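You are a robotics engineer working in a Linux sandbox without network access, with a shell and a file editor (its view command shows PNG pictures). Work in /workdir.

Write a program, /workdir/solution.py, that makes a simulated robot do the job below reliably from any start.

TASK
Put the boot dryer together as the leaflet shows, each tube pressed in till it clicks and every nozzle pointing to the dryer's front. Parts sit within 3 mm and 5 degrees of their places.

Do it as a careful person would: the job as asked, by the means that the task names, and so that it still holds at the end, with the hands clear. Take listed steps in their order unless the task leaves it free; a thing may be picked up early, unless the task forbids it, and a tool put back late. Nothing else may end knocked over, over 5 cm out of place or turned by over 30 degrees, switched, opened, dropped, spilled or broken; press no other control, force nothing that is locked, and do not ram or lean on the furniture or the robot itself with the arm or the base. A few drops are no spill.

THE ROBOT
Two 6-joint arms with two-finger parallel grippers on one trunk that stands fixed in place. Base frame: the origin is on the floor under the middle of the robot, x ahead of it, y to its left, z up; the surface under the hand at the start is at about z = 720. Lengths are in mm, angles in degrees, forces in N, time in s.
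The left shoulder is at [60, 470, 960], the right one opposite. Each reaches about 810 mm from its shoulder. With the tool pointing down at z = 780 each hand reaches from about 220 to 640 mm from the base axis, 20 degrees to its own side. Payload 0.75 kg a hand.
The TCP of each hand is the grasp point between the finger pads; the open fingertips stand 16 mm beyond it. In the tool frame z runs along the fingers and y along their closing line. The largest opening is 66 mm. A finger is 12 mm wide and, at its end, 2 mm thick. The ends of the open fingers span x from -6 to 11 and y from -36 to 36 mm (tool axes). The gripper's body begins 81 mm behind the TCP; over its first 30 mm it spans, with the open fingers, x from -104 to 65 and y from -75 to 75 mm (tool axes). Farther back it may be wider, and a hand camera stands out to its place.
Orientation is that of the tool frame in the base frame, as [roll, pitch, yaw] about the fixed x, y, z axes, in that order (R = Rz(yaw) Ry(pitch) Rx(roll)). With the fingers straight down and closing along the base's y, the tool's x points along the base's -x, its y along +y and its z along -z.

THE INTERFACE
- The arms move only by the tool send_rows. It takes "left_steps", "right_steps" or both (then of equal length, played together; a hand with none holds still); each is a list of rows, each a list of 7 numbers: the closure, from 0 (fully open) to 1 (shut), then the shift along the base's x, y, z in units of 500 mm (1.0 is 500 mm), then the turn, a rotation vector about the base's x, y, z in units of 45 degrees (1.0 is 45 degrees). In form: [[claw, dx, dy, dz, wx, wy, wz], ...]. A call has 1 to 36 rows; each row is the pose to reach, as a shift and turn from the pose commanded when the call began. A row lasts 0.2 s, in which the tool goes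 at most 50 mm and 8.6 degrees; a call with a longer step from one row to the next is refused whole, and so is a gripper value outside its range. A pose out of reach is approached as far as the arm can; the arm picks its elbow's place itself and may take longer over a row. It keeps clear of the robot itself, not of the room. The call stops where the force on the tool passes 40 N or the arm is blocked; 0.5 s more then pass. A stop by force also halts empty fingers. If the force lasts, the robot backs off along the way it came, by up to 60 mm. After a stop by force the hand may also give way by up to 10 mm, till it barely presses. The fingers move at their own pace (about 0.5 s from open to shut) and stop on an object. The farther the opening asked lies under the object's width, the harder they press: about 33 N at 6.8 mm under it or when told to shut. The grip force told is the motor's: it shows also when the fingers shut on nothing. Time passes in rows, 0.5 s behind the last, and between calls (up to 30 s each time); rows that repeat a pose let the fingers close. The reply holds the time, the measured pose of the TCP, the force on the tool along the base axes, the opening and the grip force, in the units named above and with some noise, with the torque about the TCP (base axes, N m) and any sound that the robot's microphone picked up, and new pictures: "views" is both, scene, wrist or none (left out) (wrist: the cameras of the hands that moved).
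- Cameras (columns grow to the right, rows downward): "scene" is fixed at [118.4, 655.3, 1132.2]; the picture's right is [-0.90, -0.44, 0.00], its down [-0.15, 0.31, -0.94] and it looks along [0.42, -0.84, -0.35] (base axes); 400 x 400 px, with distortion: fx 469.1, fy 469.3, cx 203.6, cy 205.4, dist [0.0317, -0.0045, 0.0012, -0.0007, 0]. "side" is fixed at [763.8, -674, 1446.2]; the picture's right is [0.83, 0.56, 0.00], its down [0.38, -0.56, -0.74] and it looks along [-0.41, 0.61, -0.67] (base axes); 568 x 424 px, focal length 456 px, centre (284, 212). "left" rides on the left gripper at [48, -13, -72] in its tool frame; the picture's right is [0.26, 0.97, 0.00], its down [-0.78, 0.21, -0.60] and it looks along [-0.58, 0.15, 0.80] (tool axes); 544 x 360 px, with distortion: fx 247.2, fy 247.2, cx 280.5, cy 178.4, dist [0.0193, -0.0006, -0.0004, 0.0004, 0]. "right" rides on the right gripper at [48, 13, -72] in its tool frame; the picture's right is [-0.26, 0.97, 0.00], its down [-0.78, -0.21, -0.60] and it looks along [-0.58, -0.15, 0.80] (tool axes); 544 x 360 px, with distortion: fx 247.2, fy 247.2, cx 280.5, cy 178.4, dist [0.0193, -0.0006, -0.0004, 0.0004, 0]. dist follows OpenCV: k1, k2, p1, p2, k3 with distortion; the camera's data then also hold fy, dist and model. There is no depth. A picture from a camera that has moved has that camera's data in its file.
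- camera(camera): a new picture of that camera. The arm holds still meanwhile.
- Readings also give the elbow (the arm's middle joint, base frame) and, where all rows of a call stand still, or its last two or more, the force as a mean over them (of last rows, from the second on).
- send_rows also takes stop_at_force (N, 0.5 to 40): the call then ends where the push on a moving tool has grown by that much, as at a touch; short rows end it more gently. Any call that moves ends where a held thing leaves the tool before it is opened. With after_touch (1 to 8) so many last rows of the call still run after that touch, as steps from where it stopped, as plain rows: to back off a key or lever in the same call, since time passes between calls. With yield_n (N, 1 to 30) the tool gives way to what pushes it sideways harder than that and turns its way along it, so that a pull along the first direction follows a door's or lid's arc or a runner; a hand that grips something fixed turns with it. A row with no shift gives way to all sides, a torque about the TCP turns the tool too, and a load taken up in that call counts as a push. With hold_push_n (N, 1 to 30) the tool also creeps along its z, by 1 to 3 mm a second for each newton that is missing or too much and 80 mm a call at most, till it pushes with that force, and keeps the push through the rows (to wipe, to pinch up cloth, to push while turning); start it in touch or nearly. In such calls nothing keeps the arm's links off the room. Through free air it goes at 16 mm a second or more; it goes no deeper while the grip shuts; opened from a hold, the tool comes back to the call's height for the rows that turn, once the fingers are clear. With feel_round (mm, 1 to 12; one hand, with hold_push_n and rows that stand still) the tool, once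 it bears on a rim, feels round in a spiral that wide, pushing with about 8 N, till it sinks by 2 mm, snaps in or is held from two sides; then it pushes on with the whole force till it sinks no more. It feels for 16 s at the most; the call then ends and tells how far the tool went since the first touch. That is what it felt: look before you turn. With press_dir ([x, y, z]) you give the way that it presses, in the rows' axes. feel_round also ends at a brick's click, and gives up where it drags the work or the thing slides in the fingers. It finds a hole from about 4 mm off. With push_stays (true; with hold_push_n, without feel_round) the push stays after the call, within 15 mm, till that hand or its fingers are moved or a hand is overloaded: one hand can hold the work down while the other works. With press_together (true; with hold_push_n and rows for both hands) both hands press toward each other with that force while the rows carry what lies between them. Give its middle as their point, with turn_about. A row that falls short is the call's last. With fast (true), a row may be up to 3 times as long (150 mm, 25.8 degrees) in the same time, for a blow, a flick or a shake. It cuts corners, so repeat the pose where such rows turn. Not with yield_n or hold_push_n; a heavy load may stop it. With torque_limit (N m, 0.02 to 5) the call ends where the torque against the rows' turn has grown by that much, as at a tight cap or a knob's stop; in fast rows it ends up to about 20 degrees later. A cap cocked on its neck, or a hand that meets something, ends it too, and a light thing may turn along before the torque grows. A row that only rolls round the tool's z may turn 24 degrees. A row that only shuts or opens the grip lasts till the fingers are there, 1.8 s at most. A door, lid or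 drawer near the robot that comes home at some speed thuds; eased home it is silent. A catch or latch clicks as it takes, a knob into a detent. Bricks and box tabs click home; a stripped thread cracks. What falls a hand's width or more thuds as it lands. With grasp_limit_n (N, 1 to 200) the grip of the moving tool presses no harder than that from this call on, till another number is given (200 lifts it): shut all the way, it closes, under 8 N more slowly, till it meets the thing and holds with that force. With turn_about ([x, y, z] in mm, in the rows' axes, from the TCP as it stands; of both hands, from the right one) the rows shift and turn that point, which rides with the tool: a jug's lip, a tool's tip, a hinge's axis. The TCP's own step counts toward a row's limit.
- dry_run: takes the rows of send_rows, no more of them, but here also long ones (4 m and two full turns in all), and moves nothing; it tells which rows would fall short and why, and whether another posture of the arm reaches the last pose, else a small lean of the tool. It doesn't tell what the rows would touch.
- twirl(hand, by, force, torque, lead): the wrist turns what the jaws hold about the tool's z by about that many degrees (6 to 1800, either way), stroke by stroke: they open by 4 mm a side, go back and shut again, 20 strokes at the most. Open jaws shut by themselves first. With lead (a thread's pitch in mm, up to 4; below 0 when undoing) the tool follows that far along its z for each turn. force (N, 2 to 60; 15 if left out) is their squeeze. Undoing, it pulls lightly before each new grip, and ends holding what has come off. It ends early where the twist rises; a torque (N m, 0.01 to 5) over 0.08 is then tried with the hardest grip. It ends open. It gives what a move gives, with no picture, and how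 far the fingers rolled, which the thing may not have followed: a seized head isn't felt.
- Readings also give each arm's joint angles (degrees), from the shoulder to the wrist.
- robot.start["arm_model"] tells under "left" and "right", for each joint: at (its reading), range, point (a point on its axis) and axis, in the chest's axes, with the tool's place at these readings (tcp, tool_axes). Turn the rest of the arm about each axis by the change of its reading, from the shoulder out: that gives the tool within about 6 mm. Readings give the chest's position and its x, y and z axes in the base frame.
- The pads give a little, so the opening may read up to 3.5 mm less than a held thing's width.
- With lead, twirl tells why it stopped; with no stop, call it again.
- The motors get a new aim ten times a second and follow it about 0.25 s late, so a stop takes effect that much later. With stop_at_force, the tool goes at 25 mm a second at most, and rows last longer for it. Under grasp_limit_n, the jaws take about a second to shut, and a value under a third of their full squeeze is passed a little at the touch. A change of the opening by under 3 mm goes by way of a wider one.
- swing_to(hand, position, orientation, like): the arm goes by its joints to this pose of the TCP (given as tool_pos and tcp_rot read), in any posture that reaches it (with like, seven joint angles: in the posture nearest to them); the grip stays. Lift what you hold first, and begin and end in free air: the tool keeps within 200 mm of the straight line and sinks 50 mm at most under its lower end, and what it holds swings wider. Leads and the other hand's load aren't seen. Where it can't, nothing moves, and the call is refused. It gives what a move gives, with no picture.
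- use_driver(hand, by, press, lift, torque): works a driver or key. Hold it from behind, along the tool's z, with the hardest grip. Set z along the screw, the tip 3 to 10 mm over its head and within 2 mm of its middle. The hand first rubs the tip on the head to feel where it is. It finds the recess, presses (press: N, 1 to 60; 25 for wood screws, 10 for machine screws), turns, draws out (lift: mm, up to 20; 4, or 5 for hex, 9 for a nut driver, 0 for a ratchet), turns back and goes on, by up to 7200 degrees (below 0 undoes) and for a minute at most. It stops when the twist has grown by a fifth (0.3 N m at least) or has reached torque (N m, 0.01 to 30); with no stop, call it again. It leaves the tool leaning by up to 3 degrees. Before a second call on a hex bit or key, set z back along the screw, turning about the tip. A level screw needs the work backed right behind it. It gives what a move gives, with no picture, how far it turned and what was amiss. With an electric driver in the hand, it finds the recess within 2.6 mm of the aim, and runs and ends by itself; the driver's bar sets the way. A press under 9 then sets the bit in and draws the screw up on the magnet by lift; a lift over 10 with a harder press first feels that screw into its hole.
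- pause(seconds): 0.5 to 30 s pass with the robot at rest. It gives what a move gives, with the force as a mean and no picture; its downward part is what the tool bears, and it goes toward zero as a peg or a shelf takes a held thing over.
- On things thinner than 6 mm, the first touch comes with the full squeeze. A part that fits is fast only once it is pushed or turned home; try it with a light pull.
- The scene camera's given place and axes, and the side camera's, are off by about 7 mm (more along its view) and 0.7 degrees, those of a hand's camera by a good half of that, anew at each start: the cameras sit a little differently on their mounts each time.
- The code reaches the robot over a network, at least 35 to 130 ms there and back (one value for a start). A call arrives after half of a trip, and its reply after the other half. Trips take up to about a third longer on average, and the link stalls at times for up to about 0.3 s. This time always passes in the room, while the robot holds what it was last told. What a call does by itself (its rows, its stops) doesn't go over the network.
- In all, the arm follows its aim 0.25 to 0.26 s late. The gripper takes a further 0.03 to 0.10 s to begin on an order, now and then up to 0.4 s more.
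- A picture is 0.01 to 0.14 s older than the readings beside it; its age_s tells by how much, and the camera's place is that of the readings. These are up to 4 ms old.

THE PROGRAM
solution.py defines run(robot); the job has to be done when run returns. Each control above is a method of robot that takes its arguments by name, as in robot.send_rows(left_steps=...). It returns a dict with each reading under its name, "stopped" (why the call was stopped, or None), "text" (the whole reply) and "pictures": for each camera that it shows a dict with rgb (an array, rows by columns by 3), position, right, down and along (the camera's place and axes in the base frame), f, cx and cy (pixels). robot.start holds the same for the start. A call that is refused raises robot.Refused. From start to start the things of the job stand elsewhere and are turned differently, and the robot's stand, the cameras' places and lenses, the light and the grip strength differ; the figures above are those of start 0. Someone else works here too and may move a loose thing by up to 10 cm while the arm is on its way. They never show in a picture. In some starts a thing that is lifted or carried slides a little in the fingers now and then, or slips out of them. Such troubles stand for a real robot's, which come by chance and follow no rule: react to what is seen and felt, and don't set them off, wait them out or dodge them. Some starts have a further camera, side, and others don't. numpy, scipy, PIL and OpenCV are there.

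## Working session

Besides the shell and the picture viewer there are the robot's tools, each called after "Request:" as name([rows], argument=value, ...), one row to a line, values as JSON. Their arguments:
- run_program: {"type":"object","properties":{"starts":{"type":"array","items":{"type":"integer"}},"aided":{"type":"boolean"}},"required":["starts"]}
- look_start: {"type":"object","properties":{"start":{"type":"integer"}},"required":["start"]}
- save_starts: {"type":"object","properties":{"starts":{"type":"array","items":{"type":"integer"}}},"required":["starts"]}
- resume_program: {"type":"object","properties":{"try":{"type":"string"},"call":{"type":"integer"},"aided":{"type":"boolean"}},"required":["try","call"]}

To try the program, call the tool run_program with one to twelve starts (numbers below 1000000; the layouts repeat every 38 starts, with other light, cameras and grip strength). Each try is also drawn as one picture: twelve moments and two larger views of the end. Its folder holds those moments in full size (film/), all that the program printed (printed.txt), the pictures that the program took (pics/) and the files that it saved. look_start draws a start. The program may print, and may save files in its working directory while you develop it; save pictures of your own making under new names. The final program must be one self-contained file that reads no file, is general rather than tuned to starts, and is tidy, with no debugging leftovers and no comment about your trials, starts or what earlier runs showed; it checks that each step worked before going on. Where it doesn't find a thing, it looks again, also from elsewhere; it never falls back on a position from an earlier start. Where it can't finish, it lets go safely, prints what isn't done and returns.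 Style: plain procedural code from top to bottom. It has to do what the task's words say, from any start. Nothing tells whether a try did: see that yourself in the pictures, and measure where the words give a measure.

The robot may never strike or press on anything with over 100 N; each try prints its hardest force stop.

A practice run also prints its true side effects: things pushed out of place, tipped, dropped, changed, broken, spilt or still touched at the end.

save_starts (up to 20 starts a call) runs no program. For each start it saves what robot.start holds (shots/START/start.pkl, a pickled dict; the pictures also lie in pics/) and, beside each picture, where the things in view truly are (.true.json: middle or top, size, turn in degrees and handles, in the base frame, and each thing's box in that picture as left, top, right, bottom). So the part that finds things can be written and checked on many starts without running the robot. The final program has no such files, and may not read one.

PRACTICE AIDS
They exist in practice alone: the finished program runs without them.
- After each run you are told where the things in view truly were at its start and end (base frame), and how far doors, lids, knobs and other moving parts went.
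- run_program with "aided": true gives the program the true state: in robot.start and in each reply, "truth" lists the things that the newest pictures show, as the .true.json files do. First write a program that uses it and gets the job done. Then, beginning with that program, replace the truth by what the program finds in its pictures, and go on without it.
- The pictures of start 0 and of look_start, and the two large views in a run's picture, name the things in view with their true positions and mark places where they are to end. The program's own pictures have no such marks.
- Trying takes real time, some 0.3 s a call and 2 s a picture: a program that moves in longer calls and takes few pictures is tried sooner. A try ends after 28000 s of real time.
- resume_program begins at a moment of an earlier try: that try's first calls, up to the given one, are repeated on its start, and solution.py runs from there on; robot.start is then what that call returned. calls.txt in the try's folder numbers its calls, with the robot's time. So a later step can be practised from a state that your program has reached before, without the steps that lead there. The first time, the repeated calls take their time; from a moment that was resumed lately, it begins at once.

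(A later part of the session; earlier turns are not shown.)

```bash
cd /workdir; d=$(ls -d runs/*/ | tail -1); cut -c1-230 $d/dbg.txt
```

```text
mount left 0.9
mount right 0.9
  #0 look l dtool [ 1.1 -3.4  0.7  1.  -2.3 -2.4] bo:0.84/56 ba:0.77/261 lo:0.92/113 lo:0.71/51 sh:0.80/81 sh:0.85/84 cpu 2
  #0 look r dtool [ 1.3 -2.6 -1.  -1.2 -0.   2.7] bo:0.75/236 ba:0.81/213 or:0.78/73 or:0.85/71 te:0.71/18 te:0.83/51 cpu 3
  #1 send_ r 5.9 12 [319.7, -376.8, 1066.6] F [7.3, 2.3, 3.5] w 66.1 0.1 q [ 19 -16 106   2  89  11]  
  #2 look r dtool [-0.   0.8 -0.3  0.3 -0.1  0. ] bo:0.82/247 ba:0.94/3 or:0.69/22 or:0.73/69 te:0.67/63 te:0.64/43 cpu 3
  #3 send_ l 8.3 7 [409.5, 237.6, 1029.0] F [-12.0, 7.6, -6.0] w 66.0 0.1 q [ 32  20  69   4 103   5]  
  #4 look l dtool [-0.1  0.5 -0.9  0.1 -0.2  0.1] bo:0.87/97 ba:0.80/120 lo:0.92/112 lo:0.79/42 sh:0.90/83 sh:0.94/86 cpu 4
  #5 send_ l 12.4 15 [369.7, 292.4, 922.4] F [8.6, -3.0, -2.3] w 66.0 0.1 q [ 18  -8 136  47  30 -69]  
  #6 look l dtool [-0.   0.   0.7  0.  -0.3 -0. ] bo:0.84/72 ba:0.72/114 lo:0.80/159 lo:0.77/149 sh:0.65/99 sh:0.79/36 or:0.73/5 cpu 5
  #7 send_ l 16.0 8 [396.2, 262.9, 850.2] F [-7.3, 3.5, 2.1] w 66.0 0.1 q [ 23   9 132  66  20 -87]  
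  #8 send_ l 17.0 2 [400.7, 257.6, 855.9] F [-0.1, -0.9, -4.9] w 66.0 0.0 q [ 23   9 131  65  20 -85]  
  #9 send_ l 18.0 2 [400.3, 258.6, 855.9] F [8.7, -2.8, -3.2] w 66.0 0.0 q [ 23   9 131  66  20 -86]  
  #10 send_ l 19.0 2 [397.6, 258.9, 854.0] F [5.1, -3.5, -2.2] w 66.0 0.1 q [ 23   9 132  65  20 -85]  
  #11 look l dtool [-0.3 -0.1 -0.4 -0.1 -0.2 -0. ] bo:0.85/16 ba:0.71/90 lo:0.78/170 lo:0.76/47 sh:0.53/60 sh:0.69/31 or:0.91/3 cpu 6
  #12 send_ l 21.1 5 [412.7, 238.9, 817.8] F [-6.5, 4.5, 3.6] w 66.0 0.2 q [ 25  18 128  80  17 -99]  
  #13 send_ l 22.1 2 [414.5, 237.8, 817.6] F [-7.6, 2.9, 4.2] w 66.0 0.1 q [  25   18  128   81   17 -101]  
  #14 send_ l 23.1 2 [416.9, 238.2, 820.9] F [2.4, -0.5, -5.1] w 66.0 0.1 q [ 25  18 127  80  17 -99]  
  #15 send_ l 24.1 2 [413.8, 237.5, 817.0] F [0.5, -0.1, 2.8] w 66.0 0.0 q [  26   18  128   80   17 -100]  
  #16 send_ l 25.1 2 [415.1, 237.9, 818.5] F [3.2, -0.9, -3.9] w 66.0 0.0 q [  25   18  128   81   17 -100]  
  #17 look l dtool [-0.6  0.2 -0.2  0.1 -0.1  0. ] bo:0.86/11 ba:0.64/89 lo:0.76/153 sh:0.57/51 or:0.63/1 cpu 6
  #18 send_ l 26.7 2 [415.3, 237.8, 818.9] F [0.3, -0.9, 0.5] w 35.7 20.2 q [  25   18  128   81   17 -100]  
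grip [  49.3    0.3   69.7  -67.1 -130.7   21.2]
  #19 look l dtool [-0.  0.  0. -0. -0.  0.] bo:0.72/12 ba:0.91/2 lo*:0.85/108 sh:0.51/62 cpu 7
grip [  49.4   -0.3   69.9  -66.9 -130.5   21.2]
  #20 send_ l 30.2 9 [413.9, 239.1, 855.4] F [-1.4, -0.9, -6.3] w 35.7 19.7 q [ 25  12 127  60  20 -78]  
  #21 look l dtool [-0.2  0.1 -0.   0.1 -0.  -0.1] bo:0.81/41 ba:0.65/17 lo*:0.88/111 sh:0.60/95 te:0.71/2 cpu 8
grip [  49.1   -0.4   70.   -66.9 -130.7   21.1]
  #22 send_ l 33.4 7 [413.7, 239.2, 923.6] F [-1.0, -0.9, -7.6] w 35.7 19.4 q [ 25   2 122  37  30 -53]  
  #23 send_ l 35.4 7 [514.3, 99.6, 924.7] F [-9.8, 7.6, -0.6] w 35.7 19.6 q [39 28 82  1 36  2]  
  #24 look l dtool [-0.4 -0.  -0.3  0.1 -0.  -0.1] bo:0.86/102 ba:0.78/159 lo*:0.83/109 or:0.77/65 te:0.55/25 cpu 9
  #25 send_ l 37.0 3 [517.1, 102.5, 906.8] F [1.5, -1.5, 4.7] w 35.7 19.8 q [38 29 84  3 32  0]  
  #26 send_ l 38.0 2 [515.1, 103.2, 903.7] F [-1.5, 0.5, 2.4] w 35.7 20.2 q [38 29 85  4 32  0]  
  #27 send_ l 39.0 2 [515.4, 103.7, 902.9] F [-4.5, 4.6, -0.6] w 35.7 20.0 q [38 30 85  3 32  0]  
  #28 send_ l 40.0 2 [517.7, 101.8, 907.1] F [-6.9, 5.1, -2.6] w 35.7 20.5 q [38 30 84  3 32  0]  
  #29 send_ l 41.0 2 [515.4, 102.7, 903.9] F [10.0, -8.3, -0.8] w 35.7 20.0 q [38 30 85  3 32  1]  
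  #30 look l dtool [ 0.  -0.   0.2 -0.  -0.1 -0.1] bo:0.80/95 ba:0.79/174 lo*:0.81/109 or:0.74/64 te:0.52/26 cpu 9
at [41.2 75.4 88.4 -0.1  0.2 14.8]
  #31 send_ l 42.5 2 [515.6, 102.0, 893.3] F [-2.2, 1.0, 1.8] w 35.7 19.7 q [38 30 86  3 30  0]  
  #32 send_ l 43.5 2 [516.0, 103.6, 893.5] F [-9.6, 7.5, -0.9] w 35.7 20.6 q [38 30 85  3 31  1]  
  #33 send_ l 44.5 2 [518.6, 99.8, 898.3] F [-1.8, 1.1, 0.0] w 35.7 19.8 q [38 30 85  4 30  0]  
  #34 send_ l 45.5 2 [514.9, 103.3, 892.6] F [7.5, -5.4, -1.9] w 35.7 20.2 q [38 30 85  3 31  0]  
  #35 send_ l 46.4 2 [517.4, 101.4, 896.3] F [1.4, -1.1, -1.7] w 35.7 19.9 q [38 30 85  3 31  1]  
  #36 look l dtool [-0.2 -0.1  0.  -0.   0.  -0.1] bo:0.81/68 ba:0.79/181 lo*:0.84/109 or:0.72/65 te:0.54/23 cpu 10
at [43.1 73.4 80.6 -0.5  0.1 15. ]
    truth long dryer tube [ 55.  320.   77.5] -90.0 0 [731.0, 888.0]
    truth long dryer tube [ 42.   74.  159.5] -75.0 1 [812.0, 970.0]
  #37 send_ l 47.9 2 [515.9, 102.4, 887.0] F [2.7, -1.4, 4.2] w 36.2 19.6 q [38 31 86  3 30  0]  
at -2 [41.7 75.4 71.3  0.3 -0.1 13.8]
  #38 send_ l 48.8 2 [515.9, 102.6, 884.9] F [2.2, -1.1, 4.1] w 36.2 20.3 q [38 31 86  3 29  0]  
at -6 [41.5 75.4 69.2  0.1  0.  14.1]
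  #39 send_ l 49.8 2 [515.9, 103.1, 880.3] F [2.8, -1.5, 3.8] w 36.2 19.7 q [38 32 86  2 29  1]  
at -10 [41.3 75.9 64.6  0.2  0.2 14.8]
  #40 send_ l 50.8 2 [515.8, 103.7, 876.6] F [1.7, -1.5, 3.7] w 36.2 19.8 q [38 32 87  3 27  1]  
at -14 [41.5 75.6 60.9 -0.3  0.  14.8]
  #41 send_ l 51.8 2 [518.1, 101.6, 874.6] F [-8.9, 7.6, 3.0] w 35.5 20.4 q [38 32 86  3 27  0]  ['heard: snap']
at -18 [44.  73.7 58.9 -0.2 -0.2 14.5]
  #42 look l dtool [ 0.  -0.2 -0.2  0.  -0.  -0. ] bo:0.77/47 ba:0.79/210 lo*:0.64/107 or:0.68/56 te:0.57/21 cpu 10
at [43.8 73.7 59.  -0.1 -0.1 14.4]
    truth long dryer tube [ 55.  320.   77.5] -90.0 0 [731.0, 888.0]
    truth long dryer tube [ 43.   74.  137.5] -77.0 1 [790.0, 948.0]
  #43 send_ l 54.0 6 [518.5, 101.5, 874.1] F [-11.1, 10.6, 11.8] w 35.5 19.7 q [38 32 86  3 27  0] {'hold_push_n': 8, 'press_dir': [0, 0, -1]} 
  #44 look l dtool [-0.2 -0.1 -0.1 -0.  -0.  -0.1] bo:0.77/46 ba:0.79/209 lo*:0.84/108 or:0.70/56 te:0.61/21 cpu 11
at [42.6 74.9 58.3  1.   1.  14.5] grip [  51.3   -0.2   68.5  -66.  -129.3   22. ]
    truth long dryer tube [ 55.  320.   77.5] -90.0 0 [731.0, 888.0]
    truth long dryer tube [ 43.   74.  137.5] -77.0 1 [790.0, 948.0]
  #45 send_ l 57.0 6 [522.0, 99.3, 870.1] F [-6.8, 5.9, 12.5] w 35.1 18.7 q [38 33 86  3 25  0] {'hold_push_n': 15, 'press_dir': [0, 0, -1]} 
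  #46 look l dtool [-0.1 -0.  -0.1 -0.1 -0.  -0. ] bo:0.76/43 ba:0.81/203 lo*:0.86/92 or:0.62/52 te:0.63/13 cpu 12
at [43.  74.7 54.6  0.8  0.6 14.3] grip [  55.3   -0.3   65.1  -65.4 -128.9   22.3]
    truth long dryer tube [ 55.  320.   77.5] -90.0 0 [731.0, 888.0]
    truth long dryer tube [ 43.   74.  137.5] -77.0 1 [790.0, 948.0]
  #47 send_ l 60.3 6 [527.3, 95.6, 859.5] F [-0.3, 2.0, 19.9] w 32.2 17.4 q [38 35 86  3 22  0] {'hold_push_n': 22, 'press_dir': [0, 0, -1]} 
  #48 look l dtool [-0.1 -0.1 -0.1  0.  -0.  -0. ] bo:0.68/28 ba:0.78/206 lo*:0.77/64 or:0.62/43 te:0.65/8 cpu 13
at [45.6 72.2 44.6 -2.6 -2.  13.8] grip [  59.2   -0.9   61.2  -66.5 -130.7   20.4]
    truth long dryer tube [ 55.  320.   77.5] -90.0 0 [731.0, 888.0]
    truth long dryer tube [ 42.   75.  137.5] -77.0 0 [790.0, 947.0]
  #49 send_ l 63.7 6 [531.1, 93.4, 858.9] F [-13.2, 11.4, 33.4] w 31.1 19.2 q [38 35 86  4 19 -1] {'hold_push_n': 30, 'press_dir': [0, 0, -1]} 
  #50 look l dtool [-0.3 -0.1  0.  -0.1 -0.  -0.1] bo:0.65/25 ba:0.79/198 lo*:0.67/65 or:0.58/38 te:0.55/7 cpu 14
at [47.9 70.  44.2 -4.6 -3.5 13.8] grip [  61.8   -1.3   58.4  -66.7 -131.1   19.8]
    truth long dryer tube [ 55.  320.   77.5] -90.0 0 [731.0, 888.0]
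    truth long dryer tube [ 43.   75.  137.5] -77.0 0 [790.0, 947.0]
  #51 send_ l 65.8 2 [531.3, 93.4, 858.9] F [-9.9, 7.6, 25.9] w 31.0 18.7 q [38 35 86  4 19 -1]  
at [48.2 69.9 44.2 -4.7 -3.5 13.7]
  #52 send_ l 66.8 2 [531.3, 93.4, 859.1] F [-10.0, 7.5, 17.7] w 31.0 19.3 q [38 35 86  4 19 -1]  
at [48.1 70.  44.4 -4.6 -3.5 13.8]
  #53 send_ l 67.8 2 [530.1, 94.1, 858.8] F [-3.8, 3.3, 12.6] w 31.3 19.7 q [38 35 86  4 20 -1]  
at [46.2 71.5 44.2 -4.1 -3.  13.7]
  #54 send_ l 68.8 2 [528.7, 94.9, 858.6] F [0.1, 1.6, 7.9] w 31.9 20.0 q [38 35 86  4 21 -1]  
at [44.3 73.1 44.  -3.6 -2.6 13.6]
  #55 look l dtool [-0.2 -0.2 -0.1 -0.  -0.  -0. ] bo:0.62/27 ba:0.81/201 lo*:0.85/64 or:0.63/39 te:0.51/9 cpu 15
    truth long dryer tube [ 55.  320.   77.5] -90.0 0 [731.0, 888.0]
    truth long dryer tube [ 43.   75.  137.5] -77.0 0 [790.0, 947.0]
    truth boot dryer base [ 1.   0.  37.5] -90.0 0 [731.0, 807.0]
  #56 send_ l 71.1 2 [527.0, 95.8, 858.2] F [-0.2, -0.8, 13.1] w 65.7 0.1 q [38 35 86  4 22  0]  
  #57 send_ l 73.1 7 [482.5, 130.7, 891.4] F [9.7, -7.5, -3.4] w 65.7 0.0 q [38 23 98  4 26  0]  
  #58 send_ l 74.5 4 [493.1, 121.9, 911.2] F [-1.2, -0.5, -4.8] w 65.7 0.0 q [38 23 96  4 23 -1]  
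  #59 look l dtool [-0.1  0.1 -0.   0.   0.  -0. ] bo:0.78/72 ba:0.78/180 lo:0.44/206 or:0.75/68 te:0.51/32 cpu 17
pose [43.8 74.  43.2 -0.2 -0.1 13.6]
    truth long dryer tube [ 55.  320.   77.5] -90.0 0 [731.0, 888.0]
    truth long dryer tube [ 43.   75.  137.5] -77.0 0 [790.0, 947.0]
```

```bash
cd /workdir; ls . src dev tools runs; wc -l src/*.py dev/*.py; cat src/a_geometry.py src/b_arms.py
```

```text
.:
dev
pics
runs
shots
solution.py
src
start0
tools
v

dev:
F.json
G.json
__pycache__
build.sh
core.py
exp.py
fing.py
fr.py
fr2.py
geo.py
geo2.py
harness.py
kerr.py
kin.py
vis.py
vs.pkl

runs:
003_start23
004_start4
005_start4
005_start9
006_start4

src:
a_geometry.py
b_arms.py
c_vision.py
d_motion.py

tools:
mont.py
tab.py
  185 src/a_geometry.py
  102 src/b_arms.py
  287 src/c_vision.py
   82 src/d_motion.py
  656 dev/core.py
   28 dev/exp.py
   47 dev/fing.py
   27 dev/fr.py
   23 dev/fr2.py
   59 dev/geo.py
   23 dev/geo2.py
   31 dev/harness.py
   29 dev/kerr.py
   59 dev/kin.py
  107 dev/vis.py
 1745 total
"""Puts the boot dryer together in the leaflet's order.

All planning is done in the work board's frame: the origin lies on the mat under the middle of the
dryer's base, x points to the dryer's back, y to the robot's left, z up. Units: mm, degrees, N.
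"""
import cv2
import numpy as np
from numpy.linalg import inv, norm
from scipy.spatial.transform import Rotation

# ---------------------------------------------------------------- poses

UP = np.array([0.0, 0.0, 1.0])


def unit(v):
    return v / np.maximum(norm(v, axis=-1, keepdims=True), 1e-9)


def turn(vector):
    return Rotation.from_rotvec(vector, degrees=True).as_matrix()


def turn_vector(matrix):
    return Rotation.from_matrix(matrix).as_rotvec(degrees=True)


def about_y(angle):
    c, s = np.cos(np.radians(angle)), np.sin(np.radians(angle))
    return np.array([[c, 0, s], [0, 1, 0], [-s, 0, c]])


def about_z(angle):
    c, s = np.cos(np.radians(angle)), np.sin(np.radians(angle))
    return np.array([[c, -s, 0], [s, c, 0], [0, 0, 1]])


def frame(rotation=np.eye(3), at=(0, 0, 0)):
    pose = np.eye(4)
    pose[:3, :3], pose[:3, 3] = rotation, at
    return pose


def place(pose, points):
    return np.asarray(points) @ pose[:3, :3].T + pose[:3, 3]


def twist(six):
    """The pose for a shift (three numbers) and a turn vector (three more)."""
    return frame(turn(six[3:]), six[:3])


def untwist(pose):
    return np.r_[pose[:3, 3], turn_vector(pose[:3, :3])]


def difference(goal, start):
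    """Shift and turn, along the outer axes, that lead from one pose to another."""
    return np.r_[goal[:3, 3] - start[:3, 3], turn_vector(goal[:3, :3] @ start[:3, :3].T)]


def moved(pose, six):
    return frame(turn(six[3:]) @ pose[:3, :3], pose[:3, 3] + six[:3])


def shifted(pose, by):
    return frame(pose[:3, :3], pose[:3, 3] + by)


def heading(vector):
    return np.degrees(np.arctan2(vector[1], vector[0]))


def wrapped(angle):
    return (angle + 180) % 360 - 180


def lean(pose):
    return np.degrees(np.arccos(np.clip(pose[2, 2], -1, 1)))


def spread(*sigmas):
    return np.diag(np.array(sigmas, float) ** 2)


def grid(*axes):
    return np.stack(np.meshgrid(*axes, indexing="ij"), -1).reshape(-1, len(axes))


# ---------------------------------------------------------------- shapes of the things

RADIUS = 18.5                   # of the tubes and of the nozzles' collars
SPIGOT = 16.7                   # length of the narrow end that goes into a socket or a tube
TUBE_LENGTH = {"long": 156.4, "short": 91.4}
NOZZLE_BEND = {"orange": (2.5, 51.9, 9.9), "teal": (6.3, 34.5, 5.8)}    # stem, bend's radius, lip
BASE_HALF, BASE_TOP, SOCKET_TOP = (84.8, 124.7), 57.1, 74.9
SOCKETS = {"long": [(42.1, 75), (42.1, -75)], "short": [(-39.9, 45), (-39.9, -45)]}
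MAT_MIDDLE, MAT_HALF, MAT_OVER_TABLE = (-29.9, 0), (155.6, 385.6), 11.5
HOLDERS, HOLDER_HALF, HOLDER_TOP = [(55, -215), (55, -320), (-60, -215), (-60, -320)], 25, 18.5
PEGS = [(x, -y) for x, y in HOLDERS]
ROUND = np.array([about_z(a)[:, 0] for a in range(0, 360, 12)])


def loft(rings):
    """A surface through rings of points: corners, four-sided faces, and edges with their two faces."""
    rings = np.array(rings, float)
    points = rings.reshape(-1, 3)
    i = np.arange(len(points)).reshape(rings.shape[:2])
    j, f = np.roll(i, -1, 1), i[:-1]
    faces = np.stack([i[:-1], j[:-1], j[1:], i[1:]], -1).reshape(-1, 4)
    edges = np.vstack([np.stack([i[:-1], i[1:], f, np.roll(f, 1, 1)], -1).reshape(-1, 4),
                       np.stack([i[1:-1], j[1:-1], f[:-1], f[1:]], -1).reshape(-1, 4)])
    corner = points[faces]
    normals = unit(np.cross(corner[:, 2] - corner[:, 0], corner[:, 3] - corner[:, 1]))
    sharp = (normals[edges[:, 2]] * normals[edges[:, 3]]).sum(1) < 0.8
    return dict(points=points, faces=faces, edges=edges, normals=normals, sharp=sharp)


def join(meshes):
    p = np.cumsum([0] + [len(m["points"]) for m in meshes])
    f = np.cumsum([0] + [len(m["faces"]) for m in meshes])
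    whole = {key: np.concatenate([m[key] for m in meshes]) for key in ("points", "normals", "sharp")}
    whole["faces"] = np.vstack([m["faces"] + a for m, a in zip(meshes, p)])
    whole["edges"] = np.vstack([m["edges"] + [a, a, b, b] for m, a, b in zip(meshes, p, f)])
    return whole


def circles(profile, middle=(0, 0)):
    return [ROUND * max(r, 0.01) + [*middle, z] for r, z in profile]


def oblong(a, b, z):
    return np.array([[a, b, z], [-a, b, z], [-a, -b, z], [a, -b, z]])


def block(half, low, high, middle):
    rings = [oblong(0.01, 0.01, low), oblong(*half, low), oblong(*half, high), oblong(0.01, 0.01, high)]
    return loft(np.array(rings) + [*middle, 0])


def base_mesh():
    r = 7.1
    arcs = np.array([[about_z(a + b)[:, 0] for b in np.linspace(0, 90, 5)] for a in (0, 90, 180, 270)])
    profile = [(r, 5.5)] + [(max(r * np.cos(a), 0.01), BASE_TOP - r + r * np.sin(a)) for a in np.linspace(0, np.pi / 2, 5)]
    rings = [(oblong(BASE_HALF[0] - r, BASE_HALF[1] - r, z)[:, None] + arcs * out).reshape(-1, 3) for out, z in profile]
    rings.append(rings[-1] * [1e-4, 1e-4, 1])
    collar = [(23.2, BASE_TOP), (22.9, BASE_TOP), (21, BASE_TOP + 4), (21, SOCKET_TOP), (16.3, SOCKET_TOP),
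              (15.2, SOCKET_TOP - 1.3), (15.2, BASE_TOP)]
    return join([loft(rings)] + [loft(circles(collar, at)) for pair in SOCKETS.values() for at in pair])


def tube_mesh(length):
    return loft(circles([(12, SPIGOT), (12, 0), (14.8, 0), (14.8, SPIGOT), (18.6, SPIGOT), (18.6, length),
                         (15.15, length), (15.15, SPIGOT), (12, SPIGOT)]))


def nozzle_rings(stem, radius, lip):
    """The rings of a nozzle that stands on its spigot and points along -x."""
    rings = circles([(0, 0), (14.7, 0), (14.7, SPIGOT), (RADIUS, SPIGOT), (RADIUS, 29.8)])
    sweep = np.radians(77)
    length = stem + radius * sweep + lip
    for s in np.r_[0, stem + radius * sweep * np.linspace(0, 1, 9), length]:
        angle = np.clip((s - stem) / radius, 0, sweep)
        across, _, along = about_y(-np.degrees(angle)).T
        middle = radius * across + [-radius, 0, 30.8 + min(s, stem)] + max(0, s - stem - radius * sweep) * along
        wide, flat = 16.9 + 4 * s / length, 16.9 - 10.1 * (s / length) ** (35 / radius * 0.82)
        rings.append(middle + ROUND[:, :1] * flat * across + ROUND[:, 1:2] * [0, wide, 0])
    return rings + [middle + (rings[-1] - middle) * 1e-3]


def finger_rings(opening, back):
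    """Both fingers in the tool's frame, from their tips back to z = back."""
    tip = np.array([(7.8, 0, 16), (-1.9, 0, 16), (-1.9, 2, 16), (7.8, 2, 16)])
    knee = np.array([(19, 4, -40), (-21.6, 5.3, -40), (-21.6, 26.3, -40), (19, 26.3, -40)])
    rings = np.array([tip.mean(0) + (tip - tip.mean(0)) * 1e-3, tip, tip + (knee - tip) * (16 - back) / 56])
    rings = rings + [0, opening / 2, 0]
    return rings, (rings * [1, -1, 1])[:, ::-1]


MESH = {kind: tube_mesh(length) for kind, length in TUBE_LENGTH.items()}
MESH.update({kind: loft(nozzle_rings(*bend)) for kind, bend in NOZZLE_BEND.items()})
MESH["base"] = base_mesh()
MESH["board"] = join([block(MAT_HALF, -0.1, 0, MAT_MIDDLE)]
                     + [block((HOLDER_HALF, HOLDER_HALF), 0, HOLDER_TOP, at) for at in HOLDERS])


# ---------------------------------------------------------------- what is known while the job goes on

SIDE = {"left": -1, "right": 1}
NOW = {}        # the robot and its latest reply
ARMS = {}       # for each hand: its calibration, the friction in its joints, what it holds
THINGS = []     # board, base and the parts found: kind, pose, how uncertain that is, state

# ---------------------------------------------------------------- the arms' geometry

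UPPER_ARM, FOREARM, HAND, ELBOW_OFFSET = 305.9, 300.0, 200.0, 11.31
JOINT_LOW = np.array([-170, -60, 22, -165, -98, -168])
JOINT_HIGH = np.array([170, 66, 165, 165, 118, 168])
DEAD_BAND = np.array([0.13, 0.7, 0.4, 0.12, 0.2, 0.15])     # how far friction lets each joint trail its aim


def shoulder(hand):
    return np.array([60.0, -470.0 * SIDE[hand], 960.0])


def chain(hand, q):
    """The tool's pose in the robot's frame at these joint angles, the joints' axes and their places."""
    s = SIDE[hand]
    swivel = about_z(s * q[0])
    forearm = swivel @ about_y(q[1] + q[2])
    rolled = forearm @ about_z(s * q[3])
    tool = rolled @ about_y(q[4]) @ about_z(s * q[5])
    elbow = shoulder(hand) + UPPER_ARM * (swivel @ about_y(q[1] + ELBOW_OFFSET))[:, 2]
    wrist = elbow + FOREARM * forearm[:, 2]
    axes = np.array([s * UP, swivel[:, 1], swivel[:, 1], s * forearm[:, 2], rolled[:, 1], s * tool[:, 2]])
    return frame(tool, wrist + HAND * tool[:, 2]), axes, np.array([shoulder(hand)] * 2 + [elbow] + [wrist] * 3)


def jacobian(hand, q):
    tool, axes, places = chain(hand, q)
    return np.vstack([np.radians(np.cross(axes, tool[:3, 3] - places)).T, axes.T])


def postures(hand, tool):
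    """The joint angles (wrist bent either way) for a tool pose in the robot's frame; limits aside."""
    s = SIDE[hand]
    wrist = tool[:3, 3] - HAND * tool[:3, 2] - shoulder(hand)
    far = norm(wrist)
    if not 30 < far < UPPER_ARM + FOREARM:
        return []
    slope = np.degrees(np.arccos(wrist[2] / far))
    upper = slope - np.degrees(np.arccos((UPPER_ARM ** 2 + far ** 2 - FOREARM ** 2) / (2 * UPPER_ARM * far)))
    lower = slope + np.degrees(np.arccos((FOREARM ** 2 + far ** 2 - UPPER_ARM ** 2) / (2 * FOREARM * far)))
    m = (about_z(heading(wrist)) @ about_y(lower)).T @ tool[:3, :3]
    arm = [s * heading(wrist), upper - ELBOW_OFFSET, lower - upper + ELBOW_OFFSET]
    roll, spin = heading(m[:, 2]), heading((-m[2, 0], m[2, 1]))
    return [np.array(arm + [s * wrapped(roll + flip), bend, s * wrapped(spin + flip)])
            for flip, bend in ((0, lean(m)), (180, -lean(m)))]


def nearest_posture(hand, tool, like):
    return min(postures(hand, tool), key=lambda q: np.abs(q - like).sum(), default=None)


def read_joints(hand):
    return np.delete(np.array(NOW["reply"][hand + "_joint angles"], float), 2)


def read_tool(hand):
    rotation = Rotation.from_euler("xyz", NOW["reply"][hand + "_tcp_rot"], degrees=True).as_matrix()
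    return frame(rotation, NOW["reply"][hand + "_tool_pos"])


def read_opening(hand):
    return NOW["reply"][hand + "_grip_width"]


def true_tool(hand, q=None):
    """Where the tool truly is over the board, at these joint readings or at the present ones.

    The calibration has 18 numbers: the joints' offsets, a twist of the shoulder, a twist of the tool.
    """
    arm = ARMS[hand]
    error, rest = arm["error"], np.eye(4)
    if q is None:
        q = read_joints(hand)
        rest = inv(chain(hand, q)[0]) @ read_tool(hand)
    foot = frame(at=shoulder(hand)) @ twist(error[6:12]) @ frame(at=-shoulder(hand))
    return arm["stand"] @ foot @ chain(hand, q + error[:6])[0] @ rest @ twist(error[12:])


def true_postures(hand, tool):
    """The joint readings within the limits at which the tool truly has this pose over the board."""
    arm = ARMS[hand]
    error = arm["error"]
    foot = frame(at=shoulder(hand)) @ twist(error[6:12]) @ frame(at=-shoulder(hand))
    found = [q - error[:6] for q in postures(hand, inv(arm["stand"] @ foot) @ tool @ inv(twist(error[12:])))]
    return [q for q in found if (q > JOINT_LOW).all() and (q < JOINT_HIGH).all()]


def set_up_arm(hand):
    start = NOW["reply"]["pictures"][hand]
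    ARMS[hand] = dict(
        stand=frame(at=(0, 0, -731.5)), error=np.zeros(18),
        doubt=spread(0.8, 0.8, 0.8, 2.5, 2.5, 2.5, 5, 5, 2, 0.3, 0.3, 0.5, 0.7, 0.7, 0.7, 0.25, 0.25, 0.25),
        mount=inv(camera_pose(start)) @ read_tool(hand), slack=np.zeros(6), claw=0.0, holds=None)
```

```bash
cd /workdir; cat src/c_vision.py src/d_motion.py
```

```text
# ---------------------------------------------------------------- pictures and the edges in them


def camera_pose(picture):
    axes = np.array([picture["right"], picture["down"], picture["along"]]).T
    return frame(Rotation.from_matrix(axes).as_matrix(), picture["position"])


def make_view(picture):
    """The picture without distortion, and the slopes of its log brightness in each colour."""
    lens = np.array([[picture["f"], 0, picture["cx"]], [0, picture.get("fy", picture["f"]), picture["cy"]], [0, 0, 1]])
    rows, columns = picture["rgb"].shape[:2]
    u, v = cv2.initUndistortRectifyMap(lens, np.array(picture.get("dist", np.zeros(5)), float), None, lens,
                                       (columns, rows), cv2.CV_32FC1)
    rgb = cv2.remap(np.ascontiguousarray(picture["rgb"]), u, v, cv2.INTER_CUBIC, borderMode=cv2.BORDER_REPLICATE)
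    level = cv2.GaussianBlur(np.log(rgb.astype(np.float32) + 20), (0, 0), 0.7)
    return dict(rgb=rgb, lens=lens, level=level, blind=(u < 3) | (v < 3) | (u > columns - 4) | (v > rows - 4),
                slopes=[cv2.Scharr(level, -1, 1, 0) / 32, cv2.Scharr(level, -1, 0, 1) / 32], maps={})


def project(view, points):
    return points[..., :2] / np.maximum(points[..., 2:], 1) * np.diag(view["lens"])[:2] + view["lens"][:2, 2]


def pixel_index(view, pixels):
    rows, columns = view["blind"].shape
    return np.clip(pixels[..., 1] + 0.5, 0, rows - 1).astype(int), np.clip(pixels[..., 0] + 0.5, 0, columns - 1).astype(int)


def blind_fingers(view, hand):
    """Marks the part of a hand camera's picture that its fingers cover."""
    covered = np.zeros(view["blind"].shape, np.uint8)
    for rings in finger_rings(read_opening(hand), -66):
        corners = project(view, place(ARMS[hand]["mount"], rings.reshape(-1, 3)))
        cv2.fillConvexPoly(covered, cv2.convexHull(corners.round().astype(np.int32)), 1)
    view["blind"] = view["blind"] | (cv2.dilate(covered, np.ones((9, 9))) > 0)


def outline(view, mesh, pose, gap=3.0):
    """Points every few pixels along a mesh's silhouette and creases; pose is in the camera's frame."""
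    points, normals, edges = place(pose, mesh["points"]), mesh["normals"] @ pose[:3, :3].T, mesh["edges"]
    facing = (normals * points[mesh["faces"]].mean(1)).sum(1) < 0
    one, other = facing[edges[:, 2]], facing[edges[:, 3]]
    k = np.flatnonzero((one != other) | (mesh["sharp"] & (one | other)))
    length = norm(np.cross(unit(points[edges[k, 0]]), unit(points[edges[k, 1]])), axis=1) * view["lens"][0, 0]
    count = np.diff(np.floor(np.r_[0, np.cumsum(length / gap)])).astype(int)
    share = (np.arange(count.sum()) - np.repeat(np.cumsum(count) - count, count) + 0.5) / np.repeat(count, count)
    k = np.repeat(k, count)
    a, b = points[edges[k, 0]], points[edges[k, 1]]
    at, out = a + (b - a) * share[:, None], unit(normals[edges[k, 2]] + normals[edges[k, 3]])
    along = np.where(mesh["sharp"][k, None], b - a, np.cross(out, at))
    across = np.cross(at, along)
    across *= np.sign((across * out).sum(1))[:, None]
    return dict(at=at, along=unit(along), out=out, across=unit(across[:, :2]), rim=(one != other)[k])


def subset(line, keep):
    return {key: values[keep] for key, values in line.items()}


def in_sight(view, points):
    return (points[..., 2] > 15) & ~view["blind"][pixel_index(view, project(view, points))]


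def hidden_by(points, mesh, pose):
    """Which of the points (camera frame) lie behind a face of the mesh."""
    corners, normals = place(pose, mesh["points"]), mesh["normals"] @ pose[:3, :3].T
    faces = corners[mesh["faces"]]
    offsets = (normals * faces.mean(1)).sum(1)
    faces, normals, offsets = faces[offsets < 0], normals[offsets < 0], offsets[offsets < 0]
    towards = unit(corners.mean(0))
    cone = (unit(corners) @ towards).min()
    near = np.flatnonzero(unit(points) @ towards > (cone - 1e-3 if cone > 0 else -1))
    rays = unit(points[near]).astype(np.float32)
    through = np.ones((len(near), len(faces)), bool)
    for side in range(4):
        through &= rays @ np.cross(faces[:, side - 1], faces[:, side]).T.astype(np.float32) <= 0
    ray, face = np.nonzero(through)
    depth = offsets[face] / np.minimum((rays[ray] * normals[face]).sum(1), -1e-6)
    hidden = np.zeros(len(points), bool)
    hidden[near[ray[depth < norm(points[near[ray]], axis=1) - 1.5]]] = True
    return hidden


def seen_outlines(view, shapes, others=()):
    """The parts of the outlines of shapes, (kind, pose in the camera's frame), that nothing hides."""
    lines = [outline(view, MESH[kind], pose) for kind, pose in shapes]
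    lines = [subset(line, in_sight(view, line["at"])) for line in lines]
    points = np.vstack([line["at"] + 0.4 * line["out"] for line in lines])
    hidden = np.any([hidden_by(points, MESH[kind], pose) for kind, pose in [*shapes, *others]], axis=0)
    parts = np.split(hidden, np.cumsum([len(line["at"]) for line in lines])[:-1])
    return [subset(line, ~part) for line, part in zip(lines, parts)]


def edge_strength(slope_u, slope_v, across):
    """From 0 to 1: how clearly an edge runs square to this direction; changes of colour count more."""
    def size(change):
        grey = change.mean(-1)
        return np.sqrt(grey ** 2 + 3 * ((change - grey[..., None]) ** 2).sum(-1))

    u, v = across[..., :1], across[..., 1:]
    return np.maximum(size(slope_u * u + slope_v * v) - 1.5 * size(slope_v * u - slope_u * v), 0)


def match_edges(view, line, reach):
    """For each outline point: how many pixels farther out the likeliest edge lies, and how likely it is."""
    if not len(line["at"]):
        return np.zeros(0), np.zeros(0)
    steps = np.arange(-np.ceil(2.5 * max(reach, 1)), np.ceil(2.5 * max(reach, 1)) + 0.1, 0.5)
    pixels = (project(view, line["at"])[:, None] + line["across"][:, None] * steps[:, None]).astype(np.float32)
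    strength = edge_strength(*(cv2.remap(s, pixels, None, cv2.INTER_LINEAR) for s in view["slopes"]), line["across"][:, None])
    before, here, after = strength[:, :-2], strength[:, 1:-1], strength[:, 2:]
    peak = (here >= before) & (here > after) & ~view["blind"][pixel_index(view, pixels[:, 1:-1])]
    offset = np.where(peak, steps[1:-1] + 0.25 * (before - after) / np.minimum(before - 2 * here + after, -1e-9), 0)
    weight = peak * here ** 2 / (here ** 2 + 0.02 ** 2) * np.exp(-0.5 * (offset / reach) ** 2)
    best = np.arange(len(weight)), weight.argmax(1)
    return offset[best], weight[best]


def edge_maps(view, blur):
    """For eight directions, how near a pixel is to such an edge, less the clutter round it."""
    if blur not in view["maps"]:
        maps = []
        for angle in np.arange(8) * 22.5:
            strength = edge_strength(*view["slopes"], about_z(angle)[:2, 0].astype(np.float32)) * ~view["blind"]
            near = cv2.dilate(strength ** 2 / (strength ** 2 + 0.03 ** 2), np.ones((2 * blur - 1, 2 * blur - 1)))
            maps.append((cv2.GaussianBlur(near, (0, 0), blur) - cv2.GaussianBlur(near, (0, 0), 6 * blur)) * ~view["blind"])
        view["maps"][blur] = np.array(maps)
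    return view["maps"][blur]


def edge_scores(view, points, along, blur):
    """How well each of many guesses at an outline (guesses, points, 3; camera frame) lies on edges."""
    across = np.cross(points, along)
    direction = np.round(np.arctan2(across[..., 1], across[..., 0]) * 8 / np.pi).astype(int) % 8
    return (edge_maps(view, blur)[(direction, *pixel_index(view, project(view, points)))] * (points[..., 2] > 15)).sum(-1)


def pixel_motion(view, line, pose):
    """How far each outline point moves outward in the picture with a twist of pose in its own frame."""
    at, across = line["at"], line["across"]
    gain = np.c_[across, -(across * at[:, :2]).sum(1) / at[:, 2]] * view["lens"][0, 0] / at[:, 2:]
    return np.c_[gain @ pose[:3, :3], np.radians(np.cross(at - pose[:3, 3], gain)) @ pose[:3, :3]]


def likeliest_twist(view, line, pose, doubt, count=2500):
    """Of many twists of pose drawn from its uncertainty, the one that lays the outline best on edges."""
    if len(line["at"]) < 10:
        return np.zeros(6)
    line = subset(line, slice(None, None, max(1, len(line["at"]) // 200)))
    draws = np.random.default_rng(0).normal(size=(count, 6)) * np.linspace(0, 1.5, count)[:, None] ** 0.4
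    twists = draws @ np.linalg.cholesky(doubt).T
    turns = (pose[:3, :3] @ turn(twists[:, 3:]) @ pose[:3, :3].T).transpose(0, 2, 1)
    points = (line["at"] - pose[:3, 3]) @ turns + place(pose, twists[:, :3])[:, None]
    scores = edge_scores(view, points, line["along"] @ turns, 2)
    return twists[np.argmax(scores - 0.3 * (draws ** 2).sum(1))]


def blur_in_pixels(view, line, pose, doubt):
    motion = pixel_motion(view, line, pose)
    return np.sqrt(((motion @ doubt) * motion).sum(1).mean()) if len(motion) else 0.0


def gather(lines):
    return {key: np.concatenate([line[key] for line in lines]) for key in lines[0]}


# ---------------------------------------------------------------- fitting the models to a picture

EDGE_WEIGHT = 0.3       # what one matched edge point tells, in 1 / pixel ** 2
POSE_NOISE = spread(0.4, 0.4, 0.4, 0.12, 0.12, 0.12)        # what the calibration can't explain


def calibrate_mount(hand, view):
    """Finds where the camera sits on the hand from the edges of the open fingers."""
    mesh = join([loft(rings) for rings in finger_rings(read_opening(hand), -40)])
    given = ARMS[hand]["mount"]

    def silhouette(pose):
        line = outline(view, mesh, pose)
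        return subset(line, line["rim"] & in_sight(view, line["at"]))

    line = silhouette(given)
    shifts = grid(np.arange(-8, 8.1), np.arange(-8, 8.1), np.arange(-16, 16.1, 1.5))
    pixels, grey = project(view, line["at"] + shifts[:, None]), view["level"].mean(2)
    inside, outside = (grey[pixel_index(view, pixels + step * line["across"])] for step in (-2.5, 2.5))
    mount = shifted(given, shifts[np.clip(outside - inside, -0.5, 0.5).sum(1).argmax()])
    prior = inv(spread(4, 4, 4, 0.3, 0.3, 0.3))
    for reach in (4, 3, 2, 1.5, 1, 1):
        line = silhouette(mount)
        offset, weight = match_edges(view, line, reach)
        motion, off = pixel_motion(view, line, mount), untwist(inv(given) @ mount)
        weighted = motion.T * weight * EDGE_WEIGHT
        mount = mount @ twist(np.linalg.solve(weighted @ motion + prior, weighted @ offset - prior @ off))
    return mount, weight.mean()


def calibration_gain(hand):
    """How the tool's pose, in its own frame, changes with each number of the calibration."""
    error, tool = ARMS[hand]["error"], true_tool(hand)
    columns = []
    for k in range(len(error)):
        error[k] += 0.01
        columns.append(untwist(inv(tool) @ true_tool(hand)) / 0.01)
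        error[k] -= 0.01
    return np.array(columns).T


def fit_view(view, tool, tool_doubt, things):
    """Fits the tool's pose and the things' poses to the picture together, each held by its uncertainty.

    Returns the twists found (the tool's first), their covariance, and for each thing how well its
    outline matches and how many points of it were in sight.
    """
    mount = view["mount"]
    doubts = [tool_doubt] + [thing["doubt"] for thing in things]
    carried = [thing is view["holds"] for thing in things]
    twists = np.zeros((len(doubts), 6))

    def lay_out():
        camera = mount @ inv(tool @ twist(twists[0]))
        poses = [(mount @ thing["grip"] if held else camera @ thing["pose"]) @ twist(six)
                 for thing, held, six in zip(things, carried, twists[1:])]
        return poses, seen_outlines(view, [(thing["kind"], pose) for thing, pose in zip(things, poses)])

    poses, lines = lay_out()
    steady = [line for line, held, pose, thing in zip(lines, carried, poses, things)
              if not held and blur_in_pixels(view, line, pose, thing["doubt"]) < 4]
    blur = blur_in_pixels(view, gather(steady), mount, tool_doubt)
    if blur > 3:
        twists[0] = untwist(inv(twist(likeliest_twist(view, gather(steady), mount, tool_doubt))))
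        poses, lines = lay_out()
    for k, (line, pose, thing) in enumerate(zip(lines, poses, things), 1):
        own = blur_in_pixels(view, line, pose, thing["doubt"])
        if own > 3:
            twists[k] = likeliest_twist(view, line, pose, thing["doubt"])
        blur = max(blur, own)
    prior = np.zeros((twists.size, twists.size))
    for k, doubt in enumerate(doubts):
        prior[6 * k:6 * k + 6, 6 * k:6 * k + 6] = inv(doubt)
    for reach in (5, 4, 3, 2.5, 2, 1.5, 1.2, 1)[0 if blur > 3 else 3:]:
        poses, lines = lay_out()
        known, pull, quality = prior.copy(), -prior @ twists.ravel(), []
        for k, (line, pose, held) in enumerate(zip(lines, poses, carried), 1):
            offset, weight = match_edges(view, line, reach)
            motion = np.c_[pixel_motion(view, line, mount) * (held - 1), pixel_motion(view, line, pose)]
            index = np.r_[0:6, 6 * k:6 * k + 6]
            weighted = motion.T * weight * EDGE_WEIGHT
            known[np.ix_(index, index)] += weighted @ motion
            pull[index] += weighted @ offset
            quality.append((weight.mean() if len(weight) else 0.0, len(weight)))
        twists += np.linalg.solve(known, pull).reshape(-1, 6)
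    return twists, inv(known), quality


def hand_view(hand, picture):
    view = make_view(picture)
    blind_fingers(view, hand)
    view.update(hand=hand, mount=ARMS[hand]["mount"], holds=ARMS[hand]["holds"])
    return view


def learn_from(view):
    """Improves the hand's calibration and the poses of the things in sight, and notes how they match."""
    hand = view["hand"]
    arm, gain = ARMS[hand], calibration_gain(hand)
    tool, tool_doubt = true_tool(hand), gain @ arm["doubt"] @ gain.T + POSE_NOISE
    things = [thing for thing in THINGS if thing["state"] != "held" or thing is arm["holds"]]
    twists, doubt, quality = fit_view(view, tool, tool_doubt, things)
    kalman = arm["doubt"] @ gain.T @ inv(tool_doubt)
    arm["error"] += kalman @ twists[0]
    arm["doubt"] = arm["doubt"] - kalman @ (tool_doubt - doubt[:6, :6]) @ kalman.T
    view["tool"] = tool @ twist(twists[0])
    view["camera"] = view["mount"] @ inv(view["tool"])
    for k, (thing, (match, count)) in enumerate(zip(things, quality), 1):
        thing["match"], thing["count"] = match, count
        if thing["kind"] != "board":
            key = "grip" if thing is arm["holds"] else "pose"
            thing[key] = thing[key] @ twist(twists[k])
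            thing["doubt"] = doubt[6 * k:6 * k + 6, 6 * k:6 * k + 6] + spread(0.1, 0.1, 0.1, 0.05, 0.05, 0.05)
    return view


def look(hand):
    return learn_from(hand_view(hand, NOW["robot"].camera(camera=hand)["pictures"][hand]))


# ---------------------------------------------------------------- moving


def send(hand, rows, **options):
    rows = [[ARMS[hand]["claw"], *(row[:3] / 500).tolist(), *(row[3:] / 45).tolist()] for row in rows]
    NOW["reply"] = NOW["robot"].send_rows(**{hand + "_steps": rows}, **options)
    return NOW["reply"]


def follow(hand, path, pace=1.0, **options):
    """Leads the joints through these readings, aiming each ahead by the band in which friction holds it.

    Returns whether the arm went all the way.
    """
    arm = ARMS[hand]
    corners, path = [nearest_posture(hand, read_tool(hand), read_joints(hand)), *path], []
    for a, b in zip(corners, corners[1:]):
        probes = [chain(hand, a + (b - a) * share)[0] for share in np.linspace(0, 1, 5)]
        steps = np.array([difference(*pair) for pair in zip(probes[1:], probes)])
        size = max(4 * norm(steps[:, :3], axis=1).max() / 30, 4 * norm(steps[:, 3:], axis=1).max() / 6, np.abs(b - a).max() / 9)
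        count = int(size / pace) + 1
        path += [a + (b - a) * k / count for k in range(1, count + 1)]
    while path:
        start, path, rest = read_tool(hand), path[:34], path[34:]
        q = begun = nearest_posture(hand, start, read_joints(hand))
        slack, rows = arm["slack"], []
        behind = jacobian(hand, q) @ slack
        for step in path:
            slack = np.clip(slack + 12 * (step - q), -DEAD_BAND, DEAD_BAND)
            q = step
            rows.append(difference(chain(hand, q)[0], start) + jacobian(hand, q) @ slack - behind)
        rows = shortened(rows + rows[-1:])
        reply = send(hand, rows, **options)
        reached = nearest_posture(hand, read_tool(hand), q)
        stuck = np.abs(reached - begun) < 0.1
        arm["slack"] = np.clip(slack + stuck * (q - reached), -DEAD_BAND, DEAD_BAND)
        if reply["stopped"] or "out of reach" in reply["text"]:
            return False
        path = rest
    return True


def shortened(rows):
    """The rows, with any step that a row may not take cut down to what it may."""
    done = [np.zeros(6)]
    for row in rows:
        step = row - done[-1]
        done.append(done[-1] + step / max(1, norm(step[:3]) / 48, norm(step[3:]) / 8.2))
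    return done[1:]


def straight_path(hand, goal, start=None, like=None):
    """Joint readings that lead the tool along a straight line to its goal, or None."""
    start = true_tool(hand) if start is None else start
    path = [read_joints(hand) if like is None else like]
    way = difference(goal, start)
    count = int(max(norm(way[:3]) / 12, norm(way[3:]) / 4)) + 1
    for k in range(1, count + 1):
        q = min(true_postures(hand, moved(start, way * k / count)), key=lambda q: np.abs(q - path[-1]).sum(), default=None)
        if q is None or np.abs(q - path[-1]).max() > 50:
            return None
        path.append(q)
    return path[1:]


def settle(hand, goal, within=0.8, tries=5, **options):
    """Goes straight to a pose of the tool and corrects till it is there; returns how far off it ends."""
    for _ in range(tries):
        path = straight_path(hand, goal)
        if path is None or not follow(hand, path, **options):
            break
        off = difference(goal, true_tool(hand))
        if norm(off[:3]) < within and norm(off[3:]) < within:
            break
    return norm(difference(goal, true_tool(hand))[:3])


def set_claw(hand, claw, **options):
    ARMS[hand]["claw"] = float(claw)
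    return send(hand, [np.zeros(6)] * 2, **options)
```

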